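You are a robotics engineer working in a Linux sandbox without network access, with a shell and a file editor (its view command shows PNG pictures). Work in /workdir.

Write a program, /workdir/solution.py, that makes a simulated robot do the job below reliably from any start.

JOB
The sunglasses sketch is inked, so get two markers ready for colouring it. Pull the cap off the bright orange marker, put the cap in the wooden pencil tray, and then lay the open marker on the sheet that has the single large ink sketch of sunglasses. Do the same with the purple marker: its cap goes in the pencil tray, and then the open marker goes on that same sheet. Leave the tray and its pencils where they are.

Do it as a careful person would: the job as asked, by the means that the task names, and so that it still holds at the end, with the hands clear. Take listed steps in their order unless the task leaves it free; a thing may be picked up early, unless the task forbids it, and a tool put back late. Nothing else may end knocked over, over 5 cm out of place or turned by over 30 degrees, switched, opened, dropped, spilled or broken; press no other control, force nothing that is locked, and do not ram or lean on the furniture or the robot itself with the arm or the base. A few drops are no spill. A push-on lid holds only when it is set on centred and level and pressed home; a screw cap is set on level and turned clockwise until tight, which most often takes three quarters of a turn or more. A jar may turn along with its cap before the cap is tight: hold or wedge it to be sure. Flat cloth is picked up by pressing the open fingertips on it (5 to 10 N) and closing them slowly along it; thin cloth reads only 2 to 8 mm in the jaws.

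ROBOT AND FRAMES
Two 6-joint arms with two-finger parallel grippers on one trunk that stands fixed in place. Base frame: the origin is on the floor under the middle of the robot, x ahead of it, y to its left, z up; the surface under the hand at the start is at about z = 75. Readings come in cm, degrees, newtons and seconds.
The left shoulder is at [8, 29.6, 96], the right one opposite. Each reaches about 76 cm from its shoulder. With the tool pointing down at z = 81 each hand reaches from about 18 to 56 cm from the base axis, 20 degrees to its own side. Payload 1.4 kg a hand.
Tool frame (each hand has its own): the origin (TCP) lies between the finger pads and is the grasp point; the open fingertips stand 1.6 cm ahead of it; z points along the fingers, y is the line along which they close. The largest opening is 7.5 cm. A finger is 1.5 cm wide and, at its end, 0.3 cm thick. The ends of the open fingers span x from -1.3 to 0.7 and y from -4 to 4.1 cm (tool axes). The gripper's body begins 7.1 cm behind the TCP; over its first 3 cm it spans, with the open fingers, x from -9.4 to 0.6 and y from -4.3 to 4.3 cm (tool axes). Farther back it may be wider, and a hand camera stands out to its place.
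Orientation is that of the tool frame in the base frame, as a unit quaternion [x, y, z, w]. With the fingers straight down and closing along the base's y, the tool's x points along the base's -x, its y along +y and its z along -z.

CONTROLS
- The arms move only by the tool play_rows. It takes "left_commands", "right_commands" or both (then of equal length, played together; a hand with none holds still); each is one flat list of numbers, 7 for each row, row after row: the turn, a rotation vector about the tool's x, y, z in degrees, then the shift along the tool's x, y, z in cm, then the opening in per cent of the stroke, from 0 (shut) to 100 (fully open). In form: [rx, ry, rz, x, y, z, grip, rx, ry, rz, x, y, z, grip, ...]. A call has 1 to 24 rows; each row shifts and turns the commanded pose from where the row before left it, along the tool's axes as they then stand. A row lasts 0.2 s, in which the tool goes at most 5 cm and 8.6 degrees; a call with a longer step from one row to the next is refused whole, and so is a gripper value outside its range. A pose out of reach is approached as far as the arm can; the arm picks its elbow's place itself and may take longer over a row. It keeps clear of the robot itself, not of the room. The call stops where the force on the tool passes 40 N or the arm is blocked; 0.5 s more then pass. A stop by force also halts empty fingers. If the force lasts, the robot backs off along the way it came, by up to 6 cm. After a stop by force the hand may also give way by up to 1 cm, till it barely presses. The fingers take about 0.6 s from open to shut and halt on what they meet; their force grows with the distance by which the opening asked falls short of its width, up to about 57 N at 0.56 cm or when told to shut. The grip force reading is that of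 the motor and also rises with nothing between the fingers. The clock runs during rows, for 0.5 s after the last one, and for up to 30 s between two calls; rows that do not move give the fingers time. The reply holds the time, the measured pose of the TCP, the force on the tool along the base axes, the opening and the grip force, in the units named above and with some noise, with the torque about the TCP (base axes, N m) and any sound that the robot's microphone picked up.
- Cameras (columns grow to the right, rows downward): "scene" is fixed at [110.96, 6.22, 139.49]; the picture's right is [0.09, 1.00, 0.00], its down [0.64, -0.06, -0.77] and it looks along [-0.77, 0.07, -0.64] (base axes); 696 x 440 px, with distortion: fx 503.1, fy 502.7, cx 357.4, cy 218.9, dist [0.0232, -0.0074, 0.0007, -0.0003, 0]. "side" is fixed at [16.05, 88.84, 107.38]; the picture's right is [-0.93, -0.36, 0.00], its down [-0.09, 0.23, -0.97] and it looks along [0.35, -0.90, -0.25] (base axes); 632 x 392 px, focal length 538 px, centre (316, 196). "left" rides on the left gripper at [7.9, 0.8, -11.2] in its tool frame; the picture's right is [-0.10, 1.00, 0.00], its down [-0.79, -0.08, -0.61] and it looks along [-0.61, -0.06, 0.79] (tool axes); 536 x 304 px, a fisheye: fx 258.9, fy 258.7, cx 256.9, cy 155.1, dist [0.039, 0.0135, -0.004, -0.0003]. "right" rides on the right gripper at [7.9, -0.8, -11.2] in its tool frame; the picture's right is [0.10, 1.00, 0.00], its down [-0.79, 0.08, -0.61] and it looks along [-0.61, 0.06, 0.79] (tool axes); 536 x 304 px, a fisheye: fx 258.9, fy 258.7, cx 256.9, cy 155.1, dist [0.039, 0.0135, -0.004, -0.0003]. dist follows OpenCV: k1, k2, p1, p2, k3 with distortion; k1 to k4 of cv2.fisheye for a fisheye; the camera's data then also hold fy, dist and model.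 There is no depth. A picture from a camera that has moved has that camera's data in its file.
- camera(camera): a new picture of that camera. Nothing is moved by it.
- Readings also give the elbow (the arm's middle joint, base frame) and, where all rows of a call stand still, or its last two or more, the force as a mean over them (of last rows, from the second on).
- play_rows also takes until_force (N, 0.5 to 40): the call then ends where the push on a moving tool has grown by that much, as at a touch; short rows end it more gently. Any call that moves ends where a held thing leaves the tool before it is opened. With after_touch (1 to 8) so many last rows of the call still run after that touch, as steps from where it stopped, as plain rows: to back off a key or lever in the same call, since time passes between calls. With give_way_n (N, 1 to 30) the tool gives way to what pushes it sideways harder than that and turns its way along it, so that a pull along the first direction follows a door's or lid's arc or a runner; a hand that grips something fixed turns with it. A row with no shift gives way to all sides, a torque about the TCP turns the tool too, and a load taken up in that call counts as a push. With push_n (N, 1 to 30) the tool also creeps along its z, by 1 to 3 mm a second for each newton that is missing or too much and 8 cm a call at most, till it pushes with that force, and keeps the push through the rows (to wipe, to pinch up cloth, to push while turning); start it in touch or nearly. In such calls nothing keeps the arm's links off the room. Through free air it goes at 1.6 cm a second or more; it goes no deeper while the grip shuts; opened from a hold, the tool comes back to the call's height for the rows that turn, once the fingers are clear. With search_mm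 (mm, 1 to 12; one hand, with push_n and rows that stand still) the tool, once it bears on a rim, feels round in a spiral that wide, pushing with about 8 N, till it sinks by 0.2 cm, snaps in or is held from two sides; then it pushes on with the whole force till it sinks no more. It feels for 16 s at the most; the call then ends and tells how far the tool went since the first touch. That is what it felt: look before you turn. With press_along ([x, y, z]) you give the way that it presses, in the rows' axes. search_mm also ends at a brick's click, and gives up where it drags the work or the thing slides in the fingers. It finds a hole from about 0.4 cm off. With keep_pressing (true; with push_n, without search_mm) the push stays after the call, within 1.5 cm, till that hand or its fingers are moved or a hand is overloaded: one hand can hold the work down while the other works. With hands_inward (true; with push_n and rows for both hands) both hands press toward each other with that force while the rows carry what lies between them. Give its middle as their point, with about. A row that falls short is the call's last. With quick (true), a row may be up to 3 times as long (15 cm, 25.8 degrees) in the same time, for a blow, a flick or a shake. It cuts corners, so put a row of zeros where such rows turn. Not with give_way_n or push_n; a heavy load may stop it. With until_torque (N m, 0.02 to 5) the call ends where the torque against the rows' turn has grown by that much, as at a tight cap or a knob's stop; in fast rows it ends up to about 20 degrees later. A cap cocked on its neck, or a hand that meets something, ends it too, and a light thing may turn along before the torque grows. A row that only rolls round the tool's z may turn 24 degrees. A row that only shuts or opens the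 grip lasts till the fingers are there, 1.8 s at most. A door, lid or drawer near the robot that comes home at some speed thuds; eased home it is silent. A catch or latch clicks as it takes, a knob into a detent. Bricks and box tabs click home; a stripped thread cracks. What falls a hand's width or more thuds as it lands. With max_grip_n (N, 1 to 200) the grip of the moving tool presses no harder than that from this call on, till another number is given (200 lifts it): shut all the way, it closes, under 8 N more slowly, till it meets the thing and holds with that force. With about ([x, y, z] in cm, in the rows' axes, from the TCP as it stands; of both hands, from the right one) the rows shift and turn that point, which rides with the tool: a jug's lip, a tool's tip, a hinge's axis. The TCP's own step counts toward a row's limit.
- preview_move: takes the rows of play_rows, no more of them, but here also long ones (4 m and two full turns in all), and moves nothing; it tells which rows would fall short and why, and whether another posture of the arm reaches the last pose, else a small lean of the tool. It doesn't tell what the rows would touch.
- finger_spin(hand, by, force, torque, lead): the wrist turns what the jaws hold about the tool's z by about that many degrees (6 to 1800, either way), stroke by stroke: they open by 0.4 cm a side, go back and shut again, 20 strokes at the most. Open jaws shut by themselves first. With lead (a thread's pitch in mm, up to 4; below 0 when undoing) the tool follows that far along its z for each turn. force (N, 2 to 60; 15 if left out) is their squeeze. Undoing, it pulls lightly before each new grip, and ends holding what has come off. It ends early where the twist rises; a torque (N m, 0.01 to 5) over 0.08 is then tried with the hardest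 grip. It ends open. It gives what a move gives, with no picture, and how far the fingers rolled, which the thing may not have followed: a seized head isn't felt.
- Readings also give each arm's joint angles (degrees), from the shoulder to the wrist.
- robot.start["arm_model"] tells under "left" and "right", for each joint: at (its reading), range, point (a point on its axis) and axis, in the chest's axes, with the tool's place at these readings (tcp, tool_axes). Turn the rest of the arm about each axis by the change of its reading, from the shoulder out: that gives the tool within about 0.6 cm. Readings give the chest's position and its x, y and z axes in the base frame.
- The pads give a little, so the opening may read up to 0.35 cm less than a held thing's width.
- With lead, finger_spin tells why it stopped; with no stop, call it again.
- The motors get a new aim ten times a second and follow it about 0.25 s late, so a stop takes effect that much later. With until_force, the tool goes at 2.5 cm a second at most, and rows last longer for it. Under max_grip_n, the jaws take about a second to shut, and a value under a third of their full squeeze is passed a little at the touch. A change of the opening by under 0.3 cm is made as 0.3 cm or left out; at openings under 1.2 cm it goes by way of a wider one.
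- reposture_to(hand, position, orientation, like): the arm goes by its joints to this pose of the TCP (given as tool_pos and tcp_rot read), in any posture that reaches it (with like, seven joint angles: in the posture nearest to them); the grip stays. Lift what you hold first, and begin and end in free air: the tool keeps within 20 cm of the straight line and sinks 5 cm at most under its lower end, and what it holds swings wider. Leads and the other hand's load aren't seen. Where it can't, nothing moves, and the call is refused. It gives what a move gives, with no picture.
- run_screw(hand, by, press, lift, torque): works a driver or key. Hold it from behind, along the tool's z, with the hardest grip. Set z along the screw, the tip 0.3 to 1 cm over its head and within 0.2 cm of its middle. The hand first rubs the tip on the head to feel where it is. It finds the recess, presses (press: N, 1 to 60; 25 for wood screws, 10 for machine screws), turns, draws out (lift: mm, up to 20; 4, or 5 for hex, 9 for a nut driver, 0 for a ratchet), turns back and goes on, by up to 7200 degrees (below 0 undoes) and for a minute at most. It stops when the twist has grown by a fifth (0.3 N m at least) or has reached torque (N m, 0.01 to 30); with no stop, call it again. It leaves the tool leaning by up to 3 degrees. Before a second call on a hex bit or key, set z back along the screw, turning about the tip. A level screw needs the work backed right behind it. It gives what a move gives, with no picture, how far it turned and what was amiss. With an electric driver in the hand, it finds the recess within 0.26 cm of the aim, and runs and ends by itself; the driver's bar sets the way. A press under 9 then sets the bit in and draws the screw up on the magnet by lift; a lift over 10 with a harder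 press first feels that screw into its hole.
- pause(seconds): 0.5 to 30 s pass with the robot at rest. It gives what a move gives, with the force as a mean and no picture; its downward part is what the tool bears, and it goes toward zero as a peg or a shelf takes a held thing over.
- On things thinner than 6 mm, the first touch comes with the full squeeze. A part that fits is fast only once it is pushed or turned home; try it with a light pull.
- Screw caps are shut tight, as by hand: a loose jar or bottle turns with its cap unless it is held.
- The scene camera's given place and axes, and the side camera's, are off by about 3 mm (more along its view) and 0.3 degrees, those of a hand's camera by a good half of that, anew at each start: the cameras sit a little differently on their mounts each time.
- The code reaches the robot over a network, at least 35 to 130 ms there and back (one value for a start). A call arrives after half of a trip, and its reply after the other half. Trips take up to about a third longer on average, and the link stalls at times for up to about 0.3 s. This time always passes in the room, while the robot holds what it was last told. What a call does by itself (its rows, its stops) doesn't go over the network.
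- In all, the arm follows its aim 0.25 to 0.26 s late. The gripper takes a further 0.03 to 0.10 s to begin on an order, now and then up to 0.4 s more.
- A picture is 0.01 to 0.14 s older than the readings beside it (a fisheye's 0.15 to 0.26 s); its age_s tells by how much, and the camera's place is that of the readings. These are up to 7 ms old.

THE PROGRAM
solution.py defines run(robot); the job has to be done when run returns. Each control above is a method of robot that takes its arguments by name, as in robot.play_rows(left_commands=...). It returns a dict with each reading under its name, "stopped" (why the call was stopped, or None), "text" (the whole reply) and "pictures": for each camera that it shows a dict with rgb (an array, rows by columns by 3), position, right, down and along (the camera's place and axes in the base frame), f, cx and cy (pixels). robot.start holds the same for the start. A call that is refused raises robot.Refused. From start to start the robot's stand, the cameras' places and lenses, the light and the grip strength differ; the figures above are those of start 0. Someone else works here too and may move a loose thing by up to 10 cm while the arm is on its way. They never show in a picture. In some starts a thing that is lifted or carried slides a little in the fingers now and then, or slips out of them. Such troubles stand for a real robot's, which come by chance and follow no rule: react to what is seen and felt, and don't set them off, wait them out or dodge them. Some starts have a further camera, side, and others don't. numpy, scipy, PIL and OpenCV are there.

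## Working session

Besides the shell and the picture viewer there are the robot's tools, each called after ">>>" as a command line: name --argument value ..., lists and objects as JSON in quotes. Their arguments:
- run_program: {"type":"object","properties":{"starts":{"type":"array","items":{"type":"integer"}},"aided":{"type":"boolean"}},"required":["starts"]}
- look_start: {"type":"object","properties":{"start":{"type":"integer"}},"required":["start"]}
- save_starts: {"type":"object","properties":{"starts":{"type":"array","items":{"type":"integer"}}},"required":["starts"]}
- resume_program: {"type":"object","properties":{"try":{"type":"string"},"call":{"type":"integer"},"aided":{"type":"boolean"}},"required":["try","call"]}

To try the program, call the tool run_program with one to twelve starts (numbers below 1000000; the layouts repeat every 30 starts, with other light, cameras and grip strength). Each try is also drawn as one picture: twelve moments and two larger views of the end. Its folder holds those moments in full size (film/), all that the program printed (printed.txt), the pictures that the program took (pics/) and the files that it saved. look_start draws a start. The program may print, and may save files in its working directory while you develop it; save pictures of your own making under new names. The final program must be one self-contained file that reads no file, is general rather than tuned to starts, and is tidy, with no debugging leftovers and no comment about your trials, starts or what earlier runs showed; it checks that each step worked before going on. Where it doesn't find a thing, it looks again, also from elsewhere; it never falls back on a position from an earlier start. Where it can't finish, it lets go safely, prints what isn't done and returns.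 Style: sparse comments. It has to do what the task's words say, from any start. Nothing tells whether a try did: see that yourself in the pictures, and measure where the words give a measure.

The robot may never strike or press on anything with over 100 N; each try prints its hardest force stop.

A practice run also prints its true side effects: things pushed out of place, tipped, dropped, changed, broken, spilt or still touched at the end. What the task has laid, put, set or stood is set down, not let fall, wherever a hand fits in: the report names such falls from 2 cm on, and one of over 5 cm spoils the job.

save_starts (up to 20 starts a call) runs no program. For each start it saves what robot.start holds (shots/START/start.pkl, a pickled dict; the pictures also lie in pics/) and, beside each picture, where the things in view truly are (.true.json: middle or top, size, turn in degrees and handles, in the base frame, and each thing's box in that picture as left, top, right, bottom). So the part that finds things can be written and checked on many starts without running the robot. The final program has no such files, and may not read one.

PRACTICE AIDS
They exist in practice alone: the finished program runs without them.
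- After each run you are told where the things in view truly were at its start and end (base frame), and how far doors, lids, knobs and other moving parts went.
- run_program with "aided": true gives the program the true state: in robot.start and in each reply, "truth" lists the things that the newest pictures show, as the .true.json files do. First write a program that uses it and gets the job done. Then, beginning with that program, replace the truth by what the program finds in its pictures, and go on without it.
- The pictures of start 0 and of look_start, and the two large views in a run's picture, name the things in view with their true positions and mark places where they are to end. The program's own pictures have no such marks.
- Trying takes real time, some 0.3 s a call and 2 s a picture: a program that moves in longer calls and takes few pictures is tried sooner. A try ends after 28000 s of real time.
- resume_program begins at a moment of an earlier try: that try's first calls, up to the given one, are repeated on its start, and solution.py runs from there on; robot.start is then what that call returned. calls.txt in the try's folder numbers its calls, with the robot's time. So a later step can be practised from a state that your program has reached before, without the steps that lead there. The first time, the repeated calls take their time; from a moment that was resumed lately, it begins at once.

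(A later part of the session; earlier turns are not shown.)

```bash
cd /workdir && ls -la . dev runs && cat dev/p_vision.py
```

```text
.:
total 40
drwxr-xr-x  8 agent agent 4096 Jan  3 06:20 .
drwxr-xr-x 22 root  root  4096 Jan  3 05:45 ..
drwxr-xr-x  3 agent agent 4096 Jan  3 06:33 dev
drwxr-xr-x  2 agent agent 4096 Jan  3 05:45 pics
drwxr-xr-x 16 agent agent 4096 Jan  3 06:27 runs
drwxr-xr-x 62 agent agent 4096 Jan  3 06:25 shots
-rw-r--r--  1 agent agent 4149 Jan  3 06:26 solution.py
drwxr-xr-x  3 agent agent 4096 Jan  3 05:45 start0
drwxr-xr-x  2 agent agent 4096 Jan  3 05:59 view

dev:
total 72
drwxr-xr-x 3 agent agent  4096 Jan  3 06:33 .
drwxr-xr-x 8 agent agent  4096 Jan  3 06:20 ..
drwxr-xr-x 2 agent agent  4096 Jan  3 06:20 __pycache__
-rw-r--r-- 1 agent agent  3578 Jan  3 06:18 exp1.py
-rw-r--r-- 1 agent agent  4149 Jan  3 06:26 exp2.py
-rw-r--r-- 1 agent agent  4263 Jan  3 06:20 mot.py
-rw-r--r-- 1 agent agent 13353 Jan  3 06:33 p_vision.py
-rw-r--r-- 1 agent agent   552 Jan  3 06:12 sheet.py
-rw-r--r-- 1 agent agent  1475 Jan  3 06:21 t1.py
-rw-r--r-- 1 agent agent  1019 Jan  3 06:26 t2.py
-rw-r--r-- 1 agent agent  1434 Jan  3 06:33 t3.py
-rw-r--r-- 1 agent agent  1338 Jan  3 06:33 t4.py
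-rw-r--r-- 1 agent agent  1266 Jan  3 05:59 util.py

runs:
total 64
drwxr-xr-x 16 agent agent 4096 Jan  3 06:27 .
drwxr-xr-x  8 agent agent 4096 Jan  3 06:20 ..
drwxr-xr-x  4 agent agent 4096 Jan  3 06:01 003_start0
drwxr-xr-x  4 agent agent 4096 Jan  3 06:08 004_start2
drwxr-xr-x  4 agent agent 4096 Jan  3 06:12 005_start2
drwxr-xr-x  4 agent agent 4096 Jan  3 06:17 006_start2
drwxr-xr-x  3 agent agent 4096 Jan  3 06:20 007_start2
drwxr-xr-x  3 agent agent 4096 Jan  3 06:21 008_start2
drwxr-xr-x  4 agent agent 4096 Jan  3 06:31 010_start1
drwxr-xr-x  4 agent agent 4096 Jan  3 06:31 010_start3
drwxr-xr-x  4 agent agent 4096 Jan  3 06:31 010_start4
drwxr-xr-x  4 agent agent 4096 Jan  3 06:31 010_start5
drwxr-xr-x  4 agent agent 4096 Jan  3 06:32 010_start6
drwxr-xr-x  4 agent agent 4096 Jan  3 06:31 010_start7
drwxr-xr-x  4 agent agent 4096 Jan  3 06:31 010_start8
drwxr-xr-x  4 agent agent 4096 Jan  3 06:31 010_start9
"""Uncap the orange and the purple marker: caps into the pencil tray, markers onto the sketch.

The left hand holds the barrel and the right hand pulls the cap. Lengths are in cm, angles in degrees.
"""
from dataclasses import dataclass

import cv2
import numpy as np
from scipy.spatial.transform import Rotation

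UP = np.array([0.0, 0.0, 1.0])
DESK_Z = 75.0
DESK_MIDDLE, DESK_HALF = np.array([43.0, 8.0, DESK_Z]), (26.0, 58.0)

# A marker along its axis, from the middle of the open marker toward the nib.
TAIL, BAND, SHOULDER, CAP_END = -7.5, (-3.9, -2.4), 4.45, 8.35
CAP_MIDDLE = (SHOULDER + CAP_END) / 2
RADIUS = 0.76
PROFILE = ((TAIL, BAND[0], SHOULDER, CAP_END), (0.67, RADIUS, RADIUS, 0.62))
TRAY_HALF, TRAY_RIM, PENCIL_TOP, PENCIL_PITCH = (10.0, 3.75), 1.6, 1.1, 2.1
SHEET_HALF = (13.7, 10.6)
FINGERTIP = 1.6


def unit(v):
    return v / (np.linalg.norm(v, axis=-1, keepdims=True) + 1e-9)


def grid(*axes):
    return np.stack(np.meshgrid(*axes, indexing="ij"), -1).reshape(-1, len(axes))


def ramp(value, low, high):
    return np.clip((value - low) / (high - low), 0, 1)


def share(value, unseen=0.35):
    """Mean evidence over the last axis; hidden samples count as doubtful."""
    return np.where(np.isnan(value), unseen, value).mean(-1)


@dataclass
class Thing:
    centre: np.ndarray
    axis: np.ndarray
    score: float = 1.0

    @property
    def heading(self):
        return np.degrees(np.arctan2(self.axis[1], self.axis[0]))

    def point(self, along, across=0.0):
        return self.centre + along * self.axis + across * np.cross(UP, self.axis)

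    def local(self, point):
        return (point - self.centre) @ np.array([self.axis, np.cross(UP, self.axis)]).T


class View:
    """A picture scaled so that the desk's wood has a red value of 1; what is hidden reads NaN."""

    def __init__(self, picture):
        self.camera = picture
        self.eye = np.asarray(picture["position"], float)
        self.axes = np.array([picture[k] for k in ("right", "down", "along")], float)
        rgb = np.asarray(picture["rgb"], np.float32) + 4
        r, g, b = np.moveaxis(rgb, -1, 0)
        wood = (r > 1.35 * g) & (g > 1.35 * b) & (r > 60)
        self.rgb = rgb / np.float32(np.median(r[wood] if wood.any() else r))

    def project(self, points):
        x, y, z = np.moveaxis((points - self.eye) @ self.axes.T, -1, 0)
        cam = self.camera
        k = cam.get("dist", np.zeros(5))
        if cam.get("model") == "fisheye":
            r = np.hypot(x, y) + 1e-9
            t = np.arctan2(r, z)
            gain = t * np.polyval([k[3], k[2], k[1], k[0], 1], np.minimum(t * t, 3)) / r
            u, v = x * gain, y * gain
        else:
            x, y = x / np.maximum(z, 1e-3), y / np.maximum(z, 1e-3)
            r2 = np.minimum(x * x + y * y, 2)
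            gain = np.polyval([k[4], k[1], k[0], 1], r2) + 2 * (k[2] * y + k[3] * x)
            u, v = x * gain + k[3] * r2, y * gain + k[2] * r2
        return np.stack([cam["f"] * u + cam["cx"], cam.get("fy", cam["f"]) * v + cam["cy"]], -1)

    def sample(self, pixels):
        return cv2.remap(self.rgb, np.clip(pixels, -9, 9999).astype(np.float32), None,
                         cv2.INTER_LINEAR, borderValue=(np.nan,) * 3)

    def hide_gripper(self, position, axes, opening):
        levels = (((-1.3, 0.7), 0.4, FINGERTIP), ((-9.4, 0.7), 3.0, -6.1))
        parts = [[(x, side * (opening / 2 + y), z) for xs, thick, z in levels for x in xs for y in (0, thick)]
                 for side in (-1, 1)]
        parts.append(grid((-9.4, 0.7), (-5.2, 5.2), (-7.0, -10.0)))
        for corners in parts:
            outline = self.project(position + np.array(corners) @ axes.T).astype(np.int32)
            cv2.fillConvexPoly(self.rgb, cv2.convexHull(outline), (np.nan,) * 3)


class Plan:
    """A view redrawn to scale on a plane, where flat models are matched by place and heading."""

    SCALE = 5

    def __init__(self, view, origin, half, axes=((1, 0, 0), (0, 1, 0))):
        self.origin, self.half, self.axes = origin, np.array(half, float), np.array(axes, float)
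        size = (2 * self.half * self.SCALE).astype(int)
        fine = grid(*[(np.arange(2 * n) + 0.5) / (2 * self.SCALE) for n in size]) - self.half
        rgb = view.sample(view.project(origin + fine @ self.axes).reshape(*(2 * size), 2))
        self.r, self.g, self.b = cv2.split(cv2.resize(rgb, None, fx=0.5, fy=0.5, interpolation=cv2.INTER_AREA))

    def blur(self, layer, width):
        return cv2.blur(np.nan_to_num(layer), (int(width * self.SCALE) | 1,) * 2)

    def peaks(self, layer, width):
        kernel = np.ones((int(width * self.SCALE) | 1,) * 2, np.uint8)
        return cv2.morphologyEx(np.nan_to_num(layer), cv2.MORPH_TOPHAT, kernel)

    def seeds(self, layer, stride, count):
        cells = layer[::stride, ::stride]
        best = np.unravel_index(np.argsort(-cells, axis=None)[:count], cells.shape)
        return (np.stack(best, -1) * stride + 0.5) / self.SCALE - self.half

    def match(self, model, seeds, headings, step):
        poses = np.c_[np.repeat(seeds, len(headings), 0), np.tile(np.radians(headings), len(seeds))]

        def at(layer, along, across=0.0):
            a, b = (np.ravel(v) for v in np.broadcast_arrays(along, across))
            cos, sin = np.cos(poses[:, 2:]), np.sin(poses[:, 2:])
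            i = (poses[:, :1] + a * cos - b * sin + self.half[0]) * self.SCALE
            j = (poses[:, 1:2] + a * sin + b * cos + self.half[1]) * self.SCALE
            return cv2.remap(layer, np.float32(j - 0.5), np.float32(i - 0.5), cv2.INTER_LINEAR, borderValue=np.nan)

        nudges = grid(*[(-1, 0, 1)] * 3) * (step, step, np.radians(2.5))
        for shrink in (1, 1, 0.5, 0.5, 0.25):
            poses = (poses[np.argsort(-model(at))[:12], None] + nudges * shrink).reshape(-1, 3)
        scores = model(at)
        x, y, turn = poses[np.argmax(scores)]
        return Thing(self.origin + (x, y) @ self.axes, (np.cos(turn), np.sin(turn)) @ self.axes, scores.max())

    def tint(self, colour):
        return (self.r - self.g) / 0.3 if colour == "orange" else np.maximum(self.b - self.g, 0) / 0.3

    def marker(self, colour, headings=range(0, 360, 6)):
        tint, pale = self.tint(colour), np.log(np.minimum(self.g, self.b))
        barrel = np.array([-6.7, -5.8, -4.8, -1.4, -0.5, 0.4, 1.3, 2.2])
        band = np.mean(BAND)

        def model(at):
            inside = (at(tint, barrel, -0.35) + at(tint, barrel, 0.35)) / 2
            beside = np.fmax(at(tint, barrel, -1.4), at(tint, barrel, 1.4))
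            ring = at(pale, band + np.array([-0.4, 0.4])) - np.fmax(at(pale, band - 1.5), at(pale, band + 1.5))
            ends = at(tint, [TAIL + 0.8, SHOULDER - 1.8]) - at(tint, [TAIL - 1.0, SHOULDER + 2.9])
            return share(np.tanh(1.5 * (inside - beside))).clip(0) * (
                0.3 + 0.5 * share(np.tanh(2 * ring)) + 0.2 * share(np.tanh(2 * ends)))

        return self.match(model, self.seeds(self.blur(self.peaks(tint, 3), 1), 2, 220), headings, 0.3)

    def cap(self, colour):
        if colour == "orange":
            hue = ramp(self.r / self.g, 1.25, 1.7) * ramp(self.b / self.g, 1.25, 1.0)
            depth = np.log(self.r / self.g ** 2) / 0.4
        else:
            hue = ramp(self.b / self.g, 1.05, 1.3) * ramp(self.r / self.b, 1.6, 1.25)
            depth = np.log(self.b / self.g ** 2) / 1.0
        hue = hue * ramp(np.maximum(self.r, self.b), 1.15, 0.85)
        along = np.array([-1.3, -0.45, 0.45, 1.3])

        def model(at):
            inside = (at(depth, along, -0.3) + at(depth, along, 0.3)) / 2
            sides = [share(np.tanh(inside - at(depth, along, side))) for side in (-1.4, 1.4)]
            ends = np.tanh(inside[:, [0, 0, 3, 3]] - at(depth, [-2.8, -2.8, 2.8, 2.8], [-0.3, 0.3] * 2))
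            outline = np.sort([*sides, share(ends[:, :2]), share(ends[:, 2:])], axis=0).clip(0)
            return share(at(hue, along[:, None], [-0.3, 0.3])) * ([0.4, 0.3, 0.15, 0.15] @ outline)

        seeds = self.seeds(self.blur(hue * self.peaks(depth, 3), 1.2), 2, 300)
        return self.match(model, seeds, range(0, 180, 10), 0.2)

    def tray(self):
        red, light = np.log(self.r / self.g), np.log(self.g)
        dull = ramp(red, 0.5, 0.33) * ramp(self.g / self.b, 1.08, 1.25) * ramp(self.r, 1.35, 1.05)
        along, across = np.linspace(-7, 7, 8), np.linspace(-2.4, 2.4, 4)
        length, width = np.array(TRAY_HALF) - 0.22

        def ridge(at, layer, a, b, da, db):
            return at(layer, a, b) - (at(layer, a - da, b - db) + at(layer, a + da, b + db)) / 2

        def model(at):
            floor = share(at(dull, np.linspace(-9, 9, 7)[:, None], [-3.0, -1.1, 1.1, 3.0]))
            around = 1 - share(np.c_[at(dull, along[:, None], [-5.2, 5.2]), at(dull, [[-11.4], [11.4]], across)])
            rim = np.c_[ridge(at, light, along[:, None], np.array([-width, width]), 0, 0.5),
                        ridge(at, light, np.array([[-length], [length]]), across, 0.5, 0)]
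            pencil = np.fmax.reduce([ridge(at, red, along, b, 0, 1.0) for b in (-0.9, -0.45, 0, 0.45, 0.9)])
            return np.sqrt(floor) * around * (0.3 + 0.4 * share(np.tanh(4 * pencil)) + 0.4 * share(np.tanh(4 * rim)))

        stripe = self.peaks(red, 1.6) * self.blur(dull, 5)
        return self.match(model, self.seeds(self.blur(stripe, 3), 3, 300), range(0, 180, 5), 0.35)

    def sheet(self):
        paper = ramp(self.r / self.b, 1.6, 1.35) * ramp(self.g, 0.6, 0.8)
        ink = ramp(self.peaks(-np.log(self.r), 1.2), 0.2, 0.4) * ramp(self.blur(paper, 3), 0.55, 0.7)
        inked = ramp(self.blur(ink * (self.r < 1.5 * self.b), 3), 0.01, 0.06) + 0 * paper
        length, width = SHEET_HALF
        steps = np.linspace(-0.85, 0.85, 7)

        def border(at, layer, margin):
            return np.c_[at(layer, steps[:, None] * length, [-width - margin, width + margin]),
                         at(layer, [[-length - margin], [length + margin]], steps * width)]

        def model(at):
            edge = sum(share(border(at, paper, -m) - border(at, paper, m)) for m in (0.5, 1.5)) / 2
            filled = share(at(paper, steps[::2, None] * length, steps[::2] * width), 0.7)
            drawn = ramp(share(at(inked, np.linspace(-7, 7, 5)[:, None], [-2.5, 0, 2.5]), 0.1), 0.1, 0.4)
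            clean = 1 - share(border(at, inked, -2.0), 0.1)
            return filled * drawn * clean * (0.4 + 0.6 * edge)

        seeds = self.seeds(self.blur(inked, 9) * self.blur(paper, 18), 7, 220)
        return self.match(model, seeds, range(0, 180, 8), 0.7)


def rod_outline(eye, centre, axis, first, last):
    """Points on a marker's outline and colour borders between two stations, with their outward directions."""
    stations = np.arange(first + 0.5, last - 0.4, 0.3)
    rings = np.array([s for s in (TAIL, *BAND, SHOULDER, CAP_END) if first <= s <= last])
    side = unit(np.cross(axis, centre - eye))
    front = np.cross(axis, side)
    points, normals = [], []
    for sign in (-1, 1):
        points += [centre + s * axis + sign * np.interp(s, *PROFILE) * side for s in stations]
        normals += [sign * side] * len(stations)
    for s in rings:
        outward = axis * np.sign(s)
        face_shows = s in (TAIL, CAP_END) and (eye - centre - s * axis) @ outward > 0
        for turn in np.linspace(-0.6, 0.6, 5):
            spoke = np.cos(turn) * (-front if face_shows else front) + np.sin(turn) * side
            points.append(centre + s * axis + np.interp(s, *PROFILE) * spoke)
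            normals.append(outward)
    return np.array(points), np.array(normals)


def fit_rod(view, rod, first, last):
    """Refine a marker's pose in space on its edges; its apparent size gives the distance."""
    pivot = (first + last) / 2
    side = unit(np.cross(rod.axis, rod.centre - view.eye))
    tilts = np.array([side, np.cross(rod.axis, side)])
    doubt = np.array([0.8, 0.8, 0.8, 0.1, 0.05])

    def pose(x):
        axis = unit(rod.axis + x[3:] @ tilts)
        return rod.point(pivot) + x[:3] - pivot * axis, axis

    def pixels(x, shift=0.0):
        points, normals = rod_outline(view.eye, *pose(x), first, last)
        return view.project(points + shift * normals)

    x = np.zeros(5)
    offsets = np.arange(-10, 10.1, 0.25)
    for window in (6, 4, 3, 2, 1.5):
        edge = pixels(x)
        normal = unit(pixels(x, 0.05) - edge)
        line = edge[:, None] + offsets[:, None] * normal[:, None]
        colours = np.mean([view.sample(line + k * (normal[:, None, ::-1] * (1, -1))) for k in (-2, -1, 0, 1, 2)], 0)
        change = colours[:, 8:] - colours[:, :-8]
        strength = np.linalg.norm(change - 0.6 * change.mean(-1, keepdims=True), axis=-1)
        seen = np.isfinite(strength[:, np.abs(offsets[4:-4]) < 3]).all(1)
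        strength = np.nan_to_num(strength)
        best = np.argmax(strength * np.exp(-0.5 * (offsets[4:-4] / (1.5 * window)) ** 2), 1)
        miss, sharp = offsets[4:-4][best], ramp(strength[np.arange(len(best)), best], 0.02, 0.12)
        weight = seen * sharp / (1 + (2 * miss / window) ** 2)
        slope = np.stack([((pixels(x + d) - edge) * normal).sum(1) / 0.01 for d in 0.01 * np.eye(5)], 1)
        x = x + np.linalg.solve(slope.T * weight @ slope + np.diag(doubt ** -2), slope.T * weight @ miss - x / doubt ** 2)
    return Thing(*pose(x), (seen * sharp * (np.abs(miss) < 1.3)).sum() / max(seen.sum(), 30))
```

```bash
cd /workdir && cat dev/mot.py && cat dev/exp2.py && cat dev/util.py dev/t4.py dev/sheet.py
```

```text
import numpy as np, re, pickle
from scipy.spatial.transform import Rotation as Rot
DOWN=np.diag([-1.,1,-1])
def frame(heading,roll=0,pitch=0):
    return Rot.from_euler('z',heading,degrees=True).as_matrix()@DOWN@Rot.from_euler('XY',[roll,pitch],degrees=True).as_matrix()
class Rig:
    def __init__(s,robot):
        s.robot=robot; s.r=robot.start; s.n=0
        s.cmd={h:s.pose(h) for h in('left','right')}; s.grip={h:(100. if s.r[h+'_width']>7 else (0. if s.r[h+'_grasp_force']>10 else s.r[h+'_width']/.075)) for h in s.cmd}
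    def pose(s,h): return np.array(s.r[h+'_tool_pos']),Rot.from_quat(s.r[h+'_tcp_rot']).as_matrix()
    def show(s,tag):
        r=s.r
        print(tag,r['time_s'],*[f"| {r[h+'_tool_pos']} F{r[h+'_ft_force']} w{r[h+'_width']} g{r[h+'_grasp_force']} q{np.round(r[h+'_joint angles']).astype(int)[[0,1,3,4,5,6]].tolist()}" for h in('left','right')],r['stopped'],[ (k,r[k]) for k in r if 'sound' in k or 'heard' in k or 'short' in k])
    def move(s,step=3.,turn=7.,grip={},hold=0,opts={},**goal):
        n=1;D={}
        for h,(p,R) in goal.items():
            p0,R0=s.cmd[h]; D[h]=(np.asarray(p,float)-p0,Rot.from_matrix(R0.T@R).as_rotvec(degrees=True))
            n=max(n,int(np.ceil(np.linalg.norm(D[h][0])/step)),int(np.ceil(np.linalg.norm(D[h][1])/turn)))
        n=min(n,24-hold); a={};path={}
        for h,(d,w) in D.items():
            s.grip[h]=grip.get(h,s.grip[h]); p,R=s.cmd[h]; rows=[];path[h]=[(p,R)]
            for i in range(n):
                rows+=[*(w/n),*(R.T@d/n),s.grip[h]]; p=p+d/n; R=R@Rot.from_rotvec(w/n,degrees=True).as_matrix(); path[h].append((p,R))
            rows+=[0,0,0,0,0,0,s.grip[h]]*hold
            a[h+'_commands']=[float(v) for v in rows]
        s.r=s.robot.play_rows(**a,**opts)
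        for h,(d,w) in D.items():
            if s.r['stopped']:
                p0,R0=s.cmd[h]; t=np.clip((s.pose(h)[0]-p0)@d/max(d@d,1e-6),0,1)
                s.cmd[h]=(p0+t*d,R0@Rot.from_rotvec(w*t,degrees=True).as_matrix())
            else: s.cmd[h]=path[h][-1]
        return s.r
    def settle(s,h,p,R,n=3,**k):
        s.move(**{h:(p,R)},**k)
        for i in range(n):
            e=p-s.pose(h)[0]
            if np.linalg.norm(e)<.15 or np.linalg.norm(e)>2.5: break
            s.move(**{h:(s.cmd[h][0]+e,s.cmd[h][1])})
    def land(s,h,z):
        Z=np.array([0,0,1.]); p,R=s.cmd[h]
        s.move(**{h:(np.array([p[0],p[1],z]),R)},step=.8); L=[]
        for i in range(14):
            z0=s.pose(h)[0][2]; s.move(**{h:(s.cmd[h][0]-.35*Z,R)}); L.append((round(float(s.cmd[h][0][2]),2),float(s.pose(h)[0][2]),s.r[h+'_ft_force'][2]))
            if len(L)>2 and L[-3][1]-L[-1][1]<.2: break
        print('land',L)
        p=s.cmd[h][0].copy(); p[2]=s.pose(h)[0][2]; s.move(**{h:(p,R)})
    def shot(s,cams,tag):
        out={}
        for c in cams.split():
            r=s.robot.camera(camera=c); out[c]=r['pictures'][c]; out['truth']=out.get('truth',[])+r.get('truth',[])
        out['r']={k:v for k,v in s.r.items() if k not in('pictures','text')}
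        s.n+=1; pickle.dump(out,open(f's{s.n:02d}_{tag}.pkl','wb'))
        return {t['name']:t for t in out['truth'] if 'centre' in t}
class Kin:
    def __init__(s,start,h):
        m=start['arm_model'][h]; s.use=[i for i,a in enumerate(m['axis']) if np.linalg.norm(a)>.5]
        s.at=np.radians(m['at'])[s.use]; s.pt=np.array(m['point'])[s.use]+start['chest position']; s.ax=np.array(m['axis'])[s.use]
        s.rng=np.radians(m['range'])[s.use]; s.tcp=np.array(m['tcp'])+start['chest position']; s.R=Rot.from_matrix(np.array(m['tool_axes']).T).as_matrix()
    def fk(s,q):
        R=np.eye(3);t=np.zeros(3);P=[];A=[]
        for p,a,d in zip(s.pt,s.ax,q-s.at):
            P.append(R@p+t);A.append(R@a); Q=Rot.from_rotvec(a*d).as_matrix(); t=t+R@(p-Q@p); R=R@Q
        p=R@s.tcp+t; A=np.array(A)
        return p,R@s.R,np.vstack([np.cross(A,p-np.array(P)).T,A.T])
    def ik(s,p,R,q=None):
        q=s.at.copy() if q is None else q.copy()
        for i in range(60):
            p0,R0,J=s.fk(q); e=np.r_[p-p0,20*Rot.from_matrix(R@R0.T).as_rotvec()]; J[3:]*=20
            if np.linalg.norm(e)<.01: break
            d=np.linalg.solve(J.T@J+np.eye(6),J.T@e); q=np.clip(q+d*min(1,.3/np.abs(d).max()),*s.rng.T)
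        return q,np.linalg.norm(e)
import sys; sys.path.insert(0,'/workdir/dev')
from mot import *
X=np.array([1.,0,0]); Z=np.array([0,0,1.])
class Spy:
    def __init__(s,robot): s.robot=robot; s.start=robot.start; s.T={}; s.n=0; s.up(robot.start); s.f=open('trace.txt','w')
    def up(s,r):
        for t in r.get('truth',[]):
            if 'centre' in t: s.T[t['name']]=t
    def __getattr__(s,a):
        def f(**k):
            r=getattr(s.robot,a)(**k); s.up(r); s.n+=1
            if 'time_s' in r: print(s.n,r['time_s'],r['left_tool_pos'],r['left_width'],r['right_tool_pos'],r['right_width'],[(n[:2]+n[-3:],t['centre'],t.get('yaw'),t.get('tilt')) for n,t in s.T.items() if n[:5] in('carro','grape','penci','sungl')],r['stopped'],r.get('heard'),file=s.f,flush=True)
            if r.get('stopped') or r.get('heard'): print('  EVENT',s.n,r['stopped'],r.get('heard'))
            return r
        return f
def run(robot):
    robot=Spy(robot); g=Rig(robot); T=robot.T; C=lambda n:np.array(T[n]['centre'])
    def pt(tag): print(tag,[(T[n]['centre'],T[n]['yaw'],T[n]['tilt']) for n in (name,name+' cap')],g.r['left_tool_pos'],g.r['right_tool_pos'],g.r['left_width'],g.r['right_width'],g.r['left_grasp_force'])
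    for k,(name,sg) in enumerate((('carrot orange marker',1),('grape purple marker',-1))):
        s0=5.5 if sg>0 else 6.5
        def P():
            p=C(name)+sg*(s0-7.5)*X; p[2]=76.6; return p
        g.move(right=(np.array([30,-24,90.]),frame(0)),left=(P()+9*Z-2*X,frame(0)),grip={'left':100,'right':100}); g.shot('left','high')
        g.settle('left',P()+3*Z,frame(0)); g.shot('left','low'); g.settle('left',P()+2.5*Z,frame(0),grip={'left':60})
        g.land('left',77); g.shot('left','down')
        g.move(left=g.cmd['left'],grip={'left':0}); pt('shut')
        g.move(left=(P()+4*Z,frame(0)))
        m=np.array([42,0,80.7]); RL=frame(0,50); RR=frame(0,-50)
        g.settle('left',m+sg*(s0-10)*X-RL[:,2]*.9,RL); g.shot('left','present'); pt('present')
        if g.r['left_width']<1: g.shot('scene','lost'); continue
        PR=lambda:C(name+' cap')+X*(0 if sg>0 else -1.0)-RR[:,2]*.6
        g.move(right=(PR()-RR[:,2]*9,RR))
        g.settle('right',PR()-RR[:,2]*4,RR); g.shot('right','r4')
        g.settle('right',PR(),RR,step=1,grip={'right':55}); g.shot('right','r0')
        g.move(right=g.cmd['right'],grip={'right':0}); pt('rshut')
        K={h:Kin(robot.start,h) for h in g.cmd}; c0=dict(g.cmd); q0={h:np.radians(g.r[h+'_joint angles'])[K[h].use] for h in K}; m0={h:g.pose(h) for h in K}
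        for F in np.arange(4,30,1.5):
            goal={}
            for h,kk in(('left',-1),('right',1)):
                p0,R0,J=K[h].fk(q0[h]); p1,R1,_=K[h].fk(q0[h]+J[:3].T@(X*sg*kk*F)/100/np.array([80,80,80,10,10,10]))
                goal[h]=(c0[h][0]+p1-p0,R1@R0.T@c0[h][1])
            g.move(**goal,step=.6)
            print('pull',F,*[(np.round(g.pose(h)[0]-m0[h][0],1).tolist(),np.round(Rot.from_matrix(g.pose(h)[1]@m0[h][1].T).as_rotvec(degrees=True)).tolist(),g.r[h+'_ft_force'],g.r[h+'_width']) for h in K])
            if ((g.pose('right')[0]-m0['right'][0])-(g.pose('left')[0]-m0['left'][0]))[0]*sg>4.5: break
        pt(f'popped {F}')
        TR=lambda z:np.r_[C('pencil tray')[:2]+[3.5*sg,1.05*sg],z]
        g.move(right=(g.cmd['right'][0]+[0,-6,1],RR),left=(c0['left'][0]+[-2*sg,3,0],frame(0))); g.shot('left','open')
        g.settle('right',TR(83),frame(0)); g.shot('right','tray')
        g.settle('right',TR(80),frame(0)); g.shot('right','tray2')
        g.settle('right',TR(78.2),frame(0),step=.5); g.shot('right','tray3'); pt('tray')
        g.move(right=g.cmd['right'],grip={'right':30})
        g.move(right=(TR(86),frame(0))); g.move(right=g.cmd['right'],grip={'right':100},hold=2); g.shot('right','trayafter'); pt('trayafter')
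        sh=C('sunglasses sketch')+[-2*sg,3*sg,0]; sh[2]=80.5
        g.settle('left',sh,frame(0)); g.shot('left scene','sheet'); pt('sheet')
        g.land('left',77.3); pt('landed')
        g.move(left=g.cmd['left'],grip={'left':35})
        g.move(left=(sh+6*Z,frame(0))); g.move(left=g.cmd['left'],grip={'left':100},hold=2); g.shot('left scene','sheetafter'); pt('sheetafter')
    print(' '*2500)
import numpy as np, cv2, pickle, json, glob
def project(pic, P):
    P=np.asarray(P,float); d=P-np.asarray(pic['position'])
    x=d@np.asarray(pic['right']); y=d@np.asarray(pic['down']); z=d@np.asarray(pic['along'])
    k=pic.get('dist'); m=pic.get('model')
    if m=='fisheye':
        r=np.hypot(x,y)+1e-9; t=np.arctan2(r,z); t2=t*t
        s=t*(1+t2*(k[0]+t2*(k[1]+t2*(k[2]+t2*k[3]))))/r
        a,b=x*s,y*s
    else:
        z=np.maximum(z,1e-3); a,b=x/z,y/z
        if k is not None:
            r2=np.minimum(a*a+b*b,2); g=1+r2*(k[0]+r2*(k[1]+r2*k[4]))
            a,b=a*g+2*k[2]*a*b+k[3]*(r2+2*a*a), b*g+k[2]*(r2+2*b*b)+2*k[3]*a*b
    return np.stack([pic['f']*a+pic['cx'],pic.get('fy',pic['f'])*b+pic['cy']],-1)
def truth(s):
    T={}
    for f in glob.glob(f'/workdir/shots/{s}/pics/*.true.json'):
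        for t in json.load(open(f))['things']:
            if 'centre' in t: T[t['name']]=t
    return T
def start(s): return pickle.load(open(f'/workdir/shots/{s}/start.pkl','rb'))
def top(pic,z=75,x0=15,x1=75,y0=-40,y1=60,ppc=6):
    X,Y=np.meshgrid(np.arange(x0,x1,1/ppc),np.arange(y0,y1,1/ppc),indexing='ij')
    uv=project(pic,np.stack([X,Y,np.full_like(X,z)],-1)).astype(np.float32)
    return cv2.remap(pic['rgb'],uv[...,0],uv[...,1],cv2.INTER_LINEAR)
import sys,os,time; sys.path.insert(0,'dev')
from util import start,truth
from p_vision import *
np.set_printoptions(precision=2,suppress=True,linewidth=170)
S=sorted(int(s) for s in os.listdir('shots')); D={}; cam=sys.argv[1]; tm={}
for s in S:
    d=start(s);T=truth(s); v=View(d['pictures'][cam])
    if cam in('left','right'): v.hide_gripper(np.array(d[cam+'_tool_pos']),Rotation.from_quat(d[cam+'_tcp_rot']).as_matrix(),7.5)
    for k,n,z,f,h,per in (('o','carrot orange marker',.75,lambda p:p.marker('orange'),0,360),('p','grape purple marker',.75,lambda p:p.marker('purple'),180,360),('t','pencil tray',1.5,Plan.tray,0,180),('s','sunglasses sketch',0,Plan.sheet,27,180),('oc','carrot orange marker cap',.75,lambda p:p.cap('orange'),0,180),('pc','grape purple marker cap',.75,lambda p:p.cap('purple'),0,180)):
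        t0=time.time(); t=f(Plan(v,DESK_MIDDLE+z*UP,DESK_HALF)); tm[k]=time.time()-t0
        e=(t.centre-T[n]['centre'])[:2]; a=(t.heading-h+per/2)%per-per/2
        D.setdefault(k,[]).append([*e,a,t.score,s])
for k,v in D.items():
    v=np.array(v); ok=(np.hypot(v[:,0],v[:,1])<(2 if cam=='scene' else 7))&(abs(v[:,2])<20)
    print(k,'%.2fs'%tm[k],ok.sum(),'mean',v[ok,:3].mean(0),'sd',v[ok,:3].std(0),'scores',np.sort(v[ok,3])[:4],np.median(v[ok,3]).round(2),'BAD',v[~ok][np.argsort(-v[~ok,3])[:3]].round(2).tolist())
import sys,pickle,cv2,numpy as np,glob
run=sys.argv[1]; ims=[]
for a in sys.argv[2:]:
    n,c=a.split(':'); f=glob.glob(f'/workdir/runs/{run}*/s{int(n):02d}_*.pkl')[0]
    im=pickle.load(open(f,'rb'))[{'l':'left','r':'right','s':'scene','d':'side'}[c]]['rgb'][:,:,::-1].copy()
    im=cv2.resize(im,(670,380),interpolation=cv2.INTER_CUBIC); cv2.putText(im,f.split('/')[-1]+c,(5,15),0,.5,(0,255,255),1); ims.append(im)
if len(ims)%2: ims.append(ims[0]*0)
cv2.imwrite('/workdir/view/a.png',np.vstack([np.hstack(ims[i:i+2]) for i in range(0,len(ims),2)]))
```

View /workdir/start0/pics/000_scene.png

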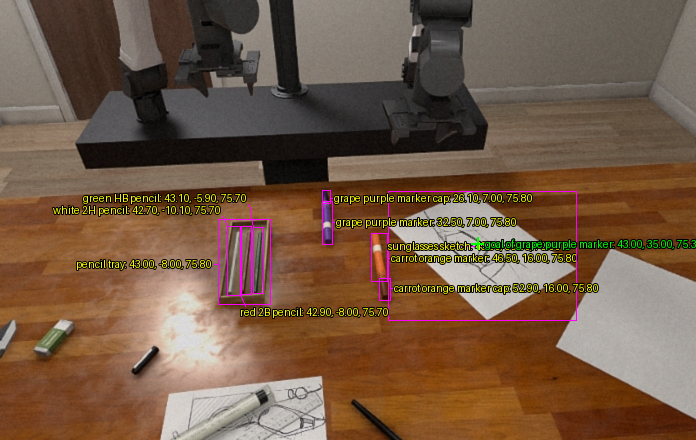

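```bash
cd /workdir && python dev/sheet.py 010_start3 1:l 2:l 4:l 5:r 6:r 7:l && cp view/a.png view/b.png && python dev/sheet.py 010_start3 14:l 15:l 17:l 18:r 19:r 20:l && cp view/a.png view/c.png && python dev/sheet.py 010_start3 8:r 10:r 11:r 24:r 25:l 26:l
```

```text
(no output)
```

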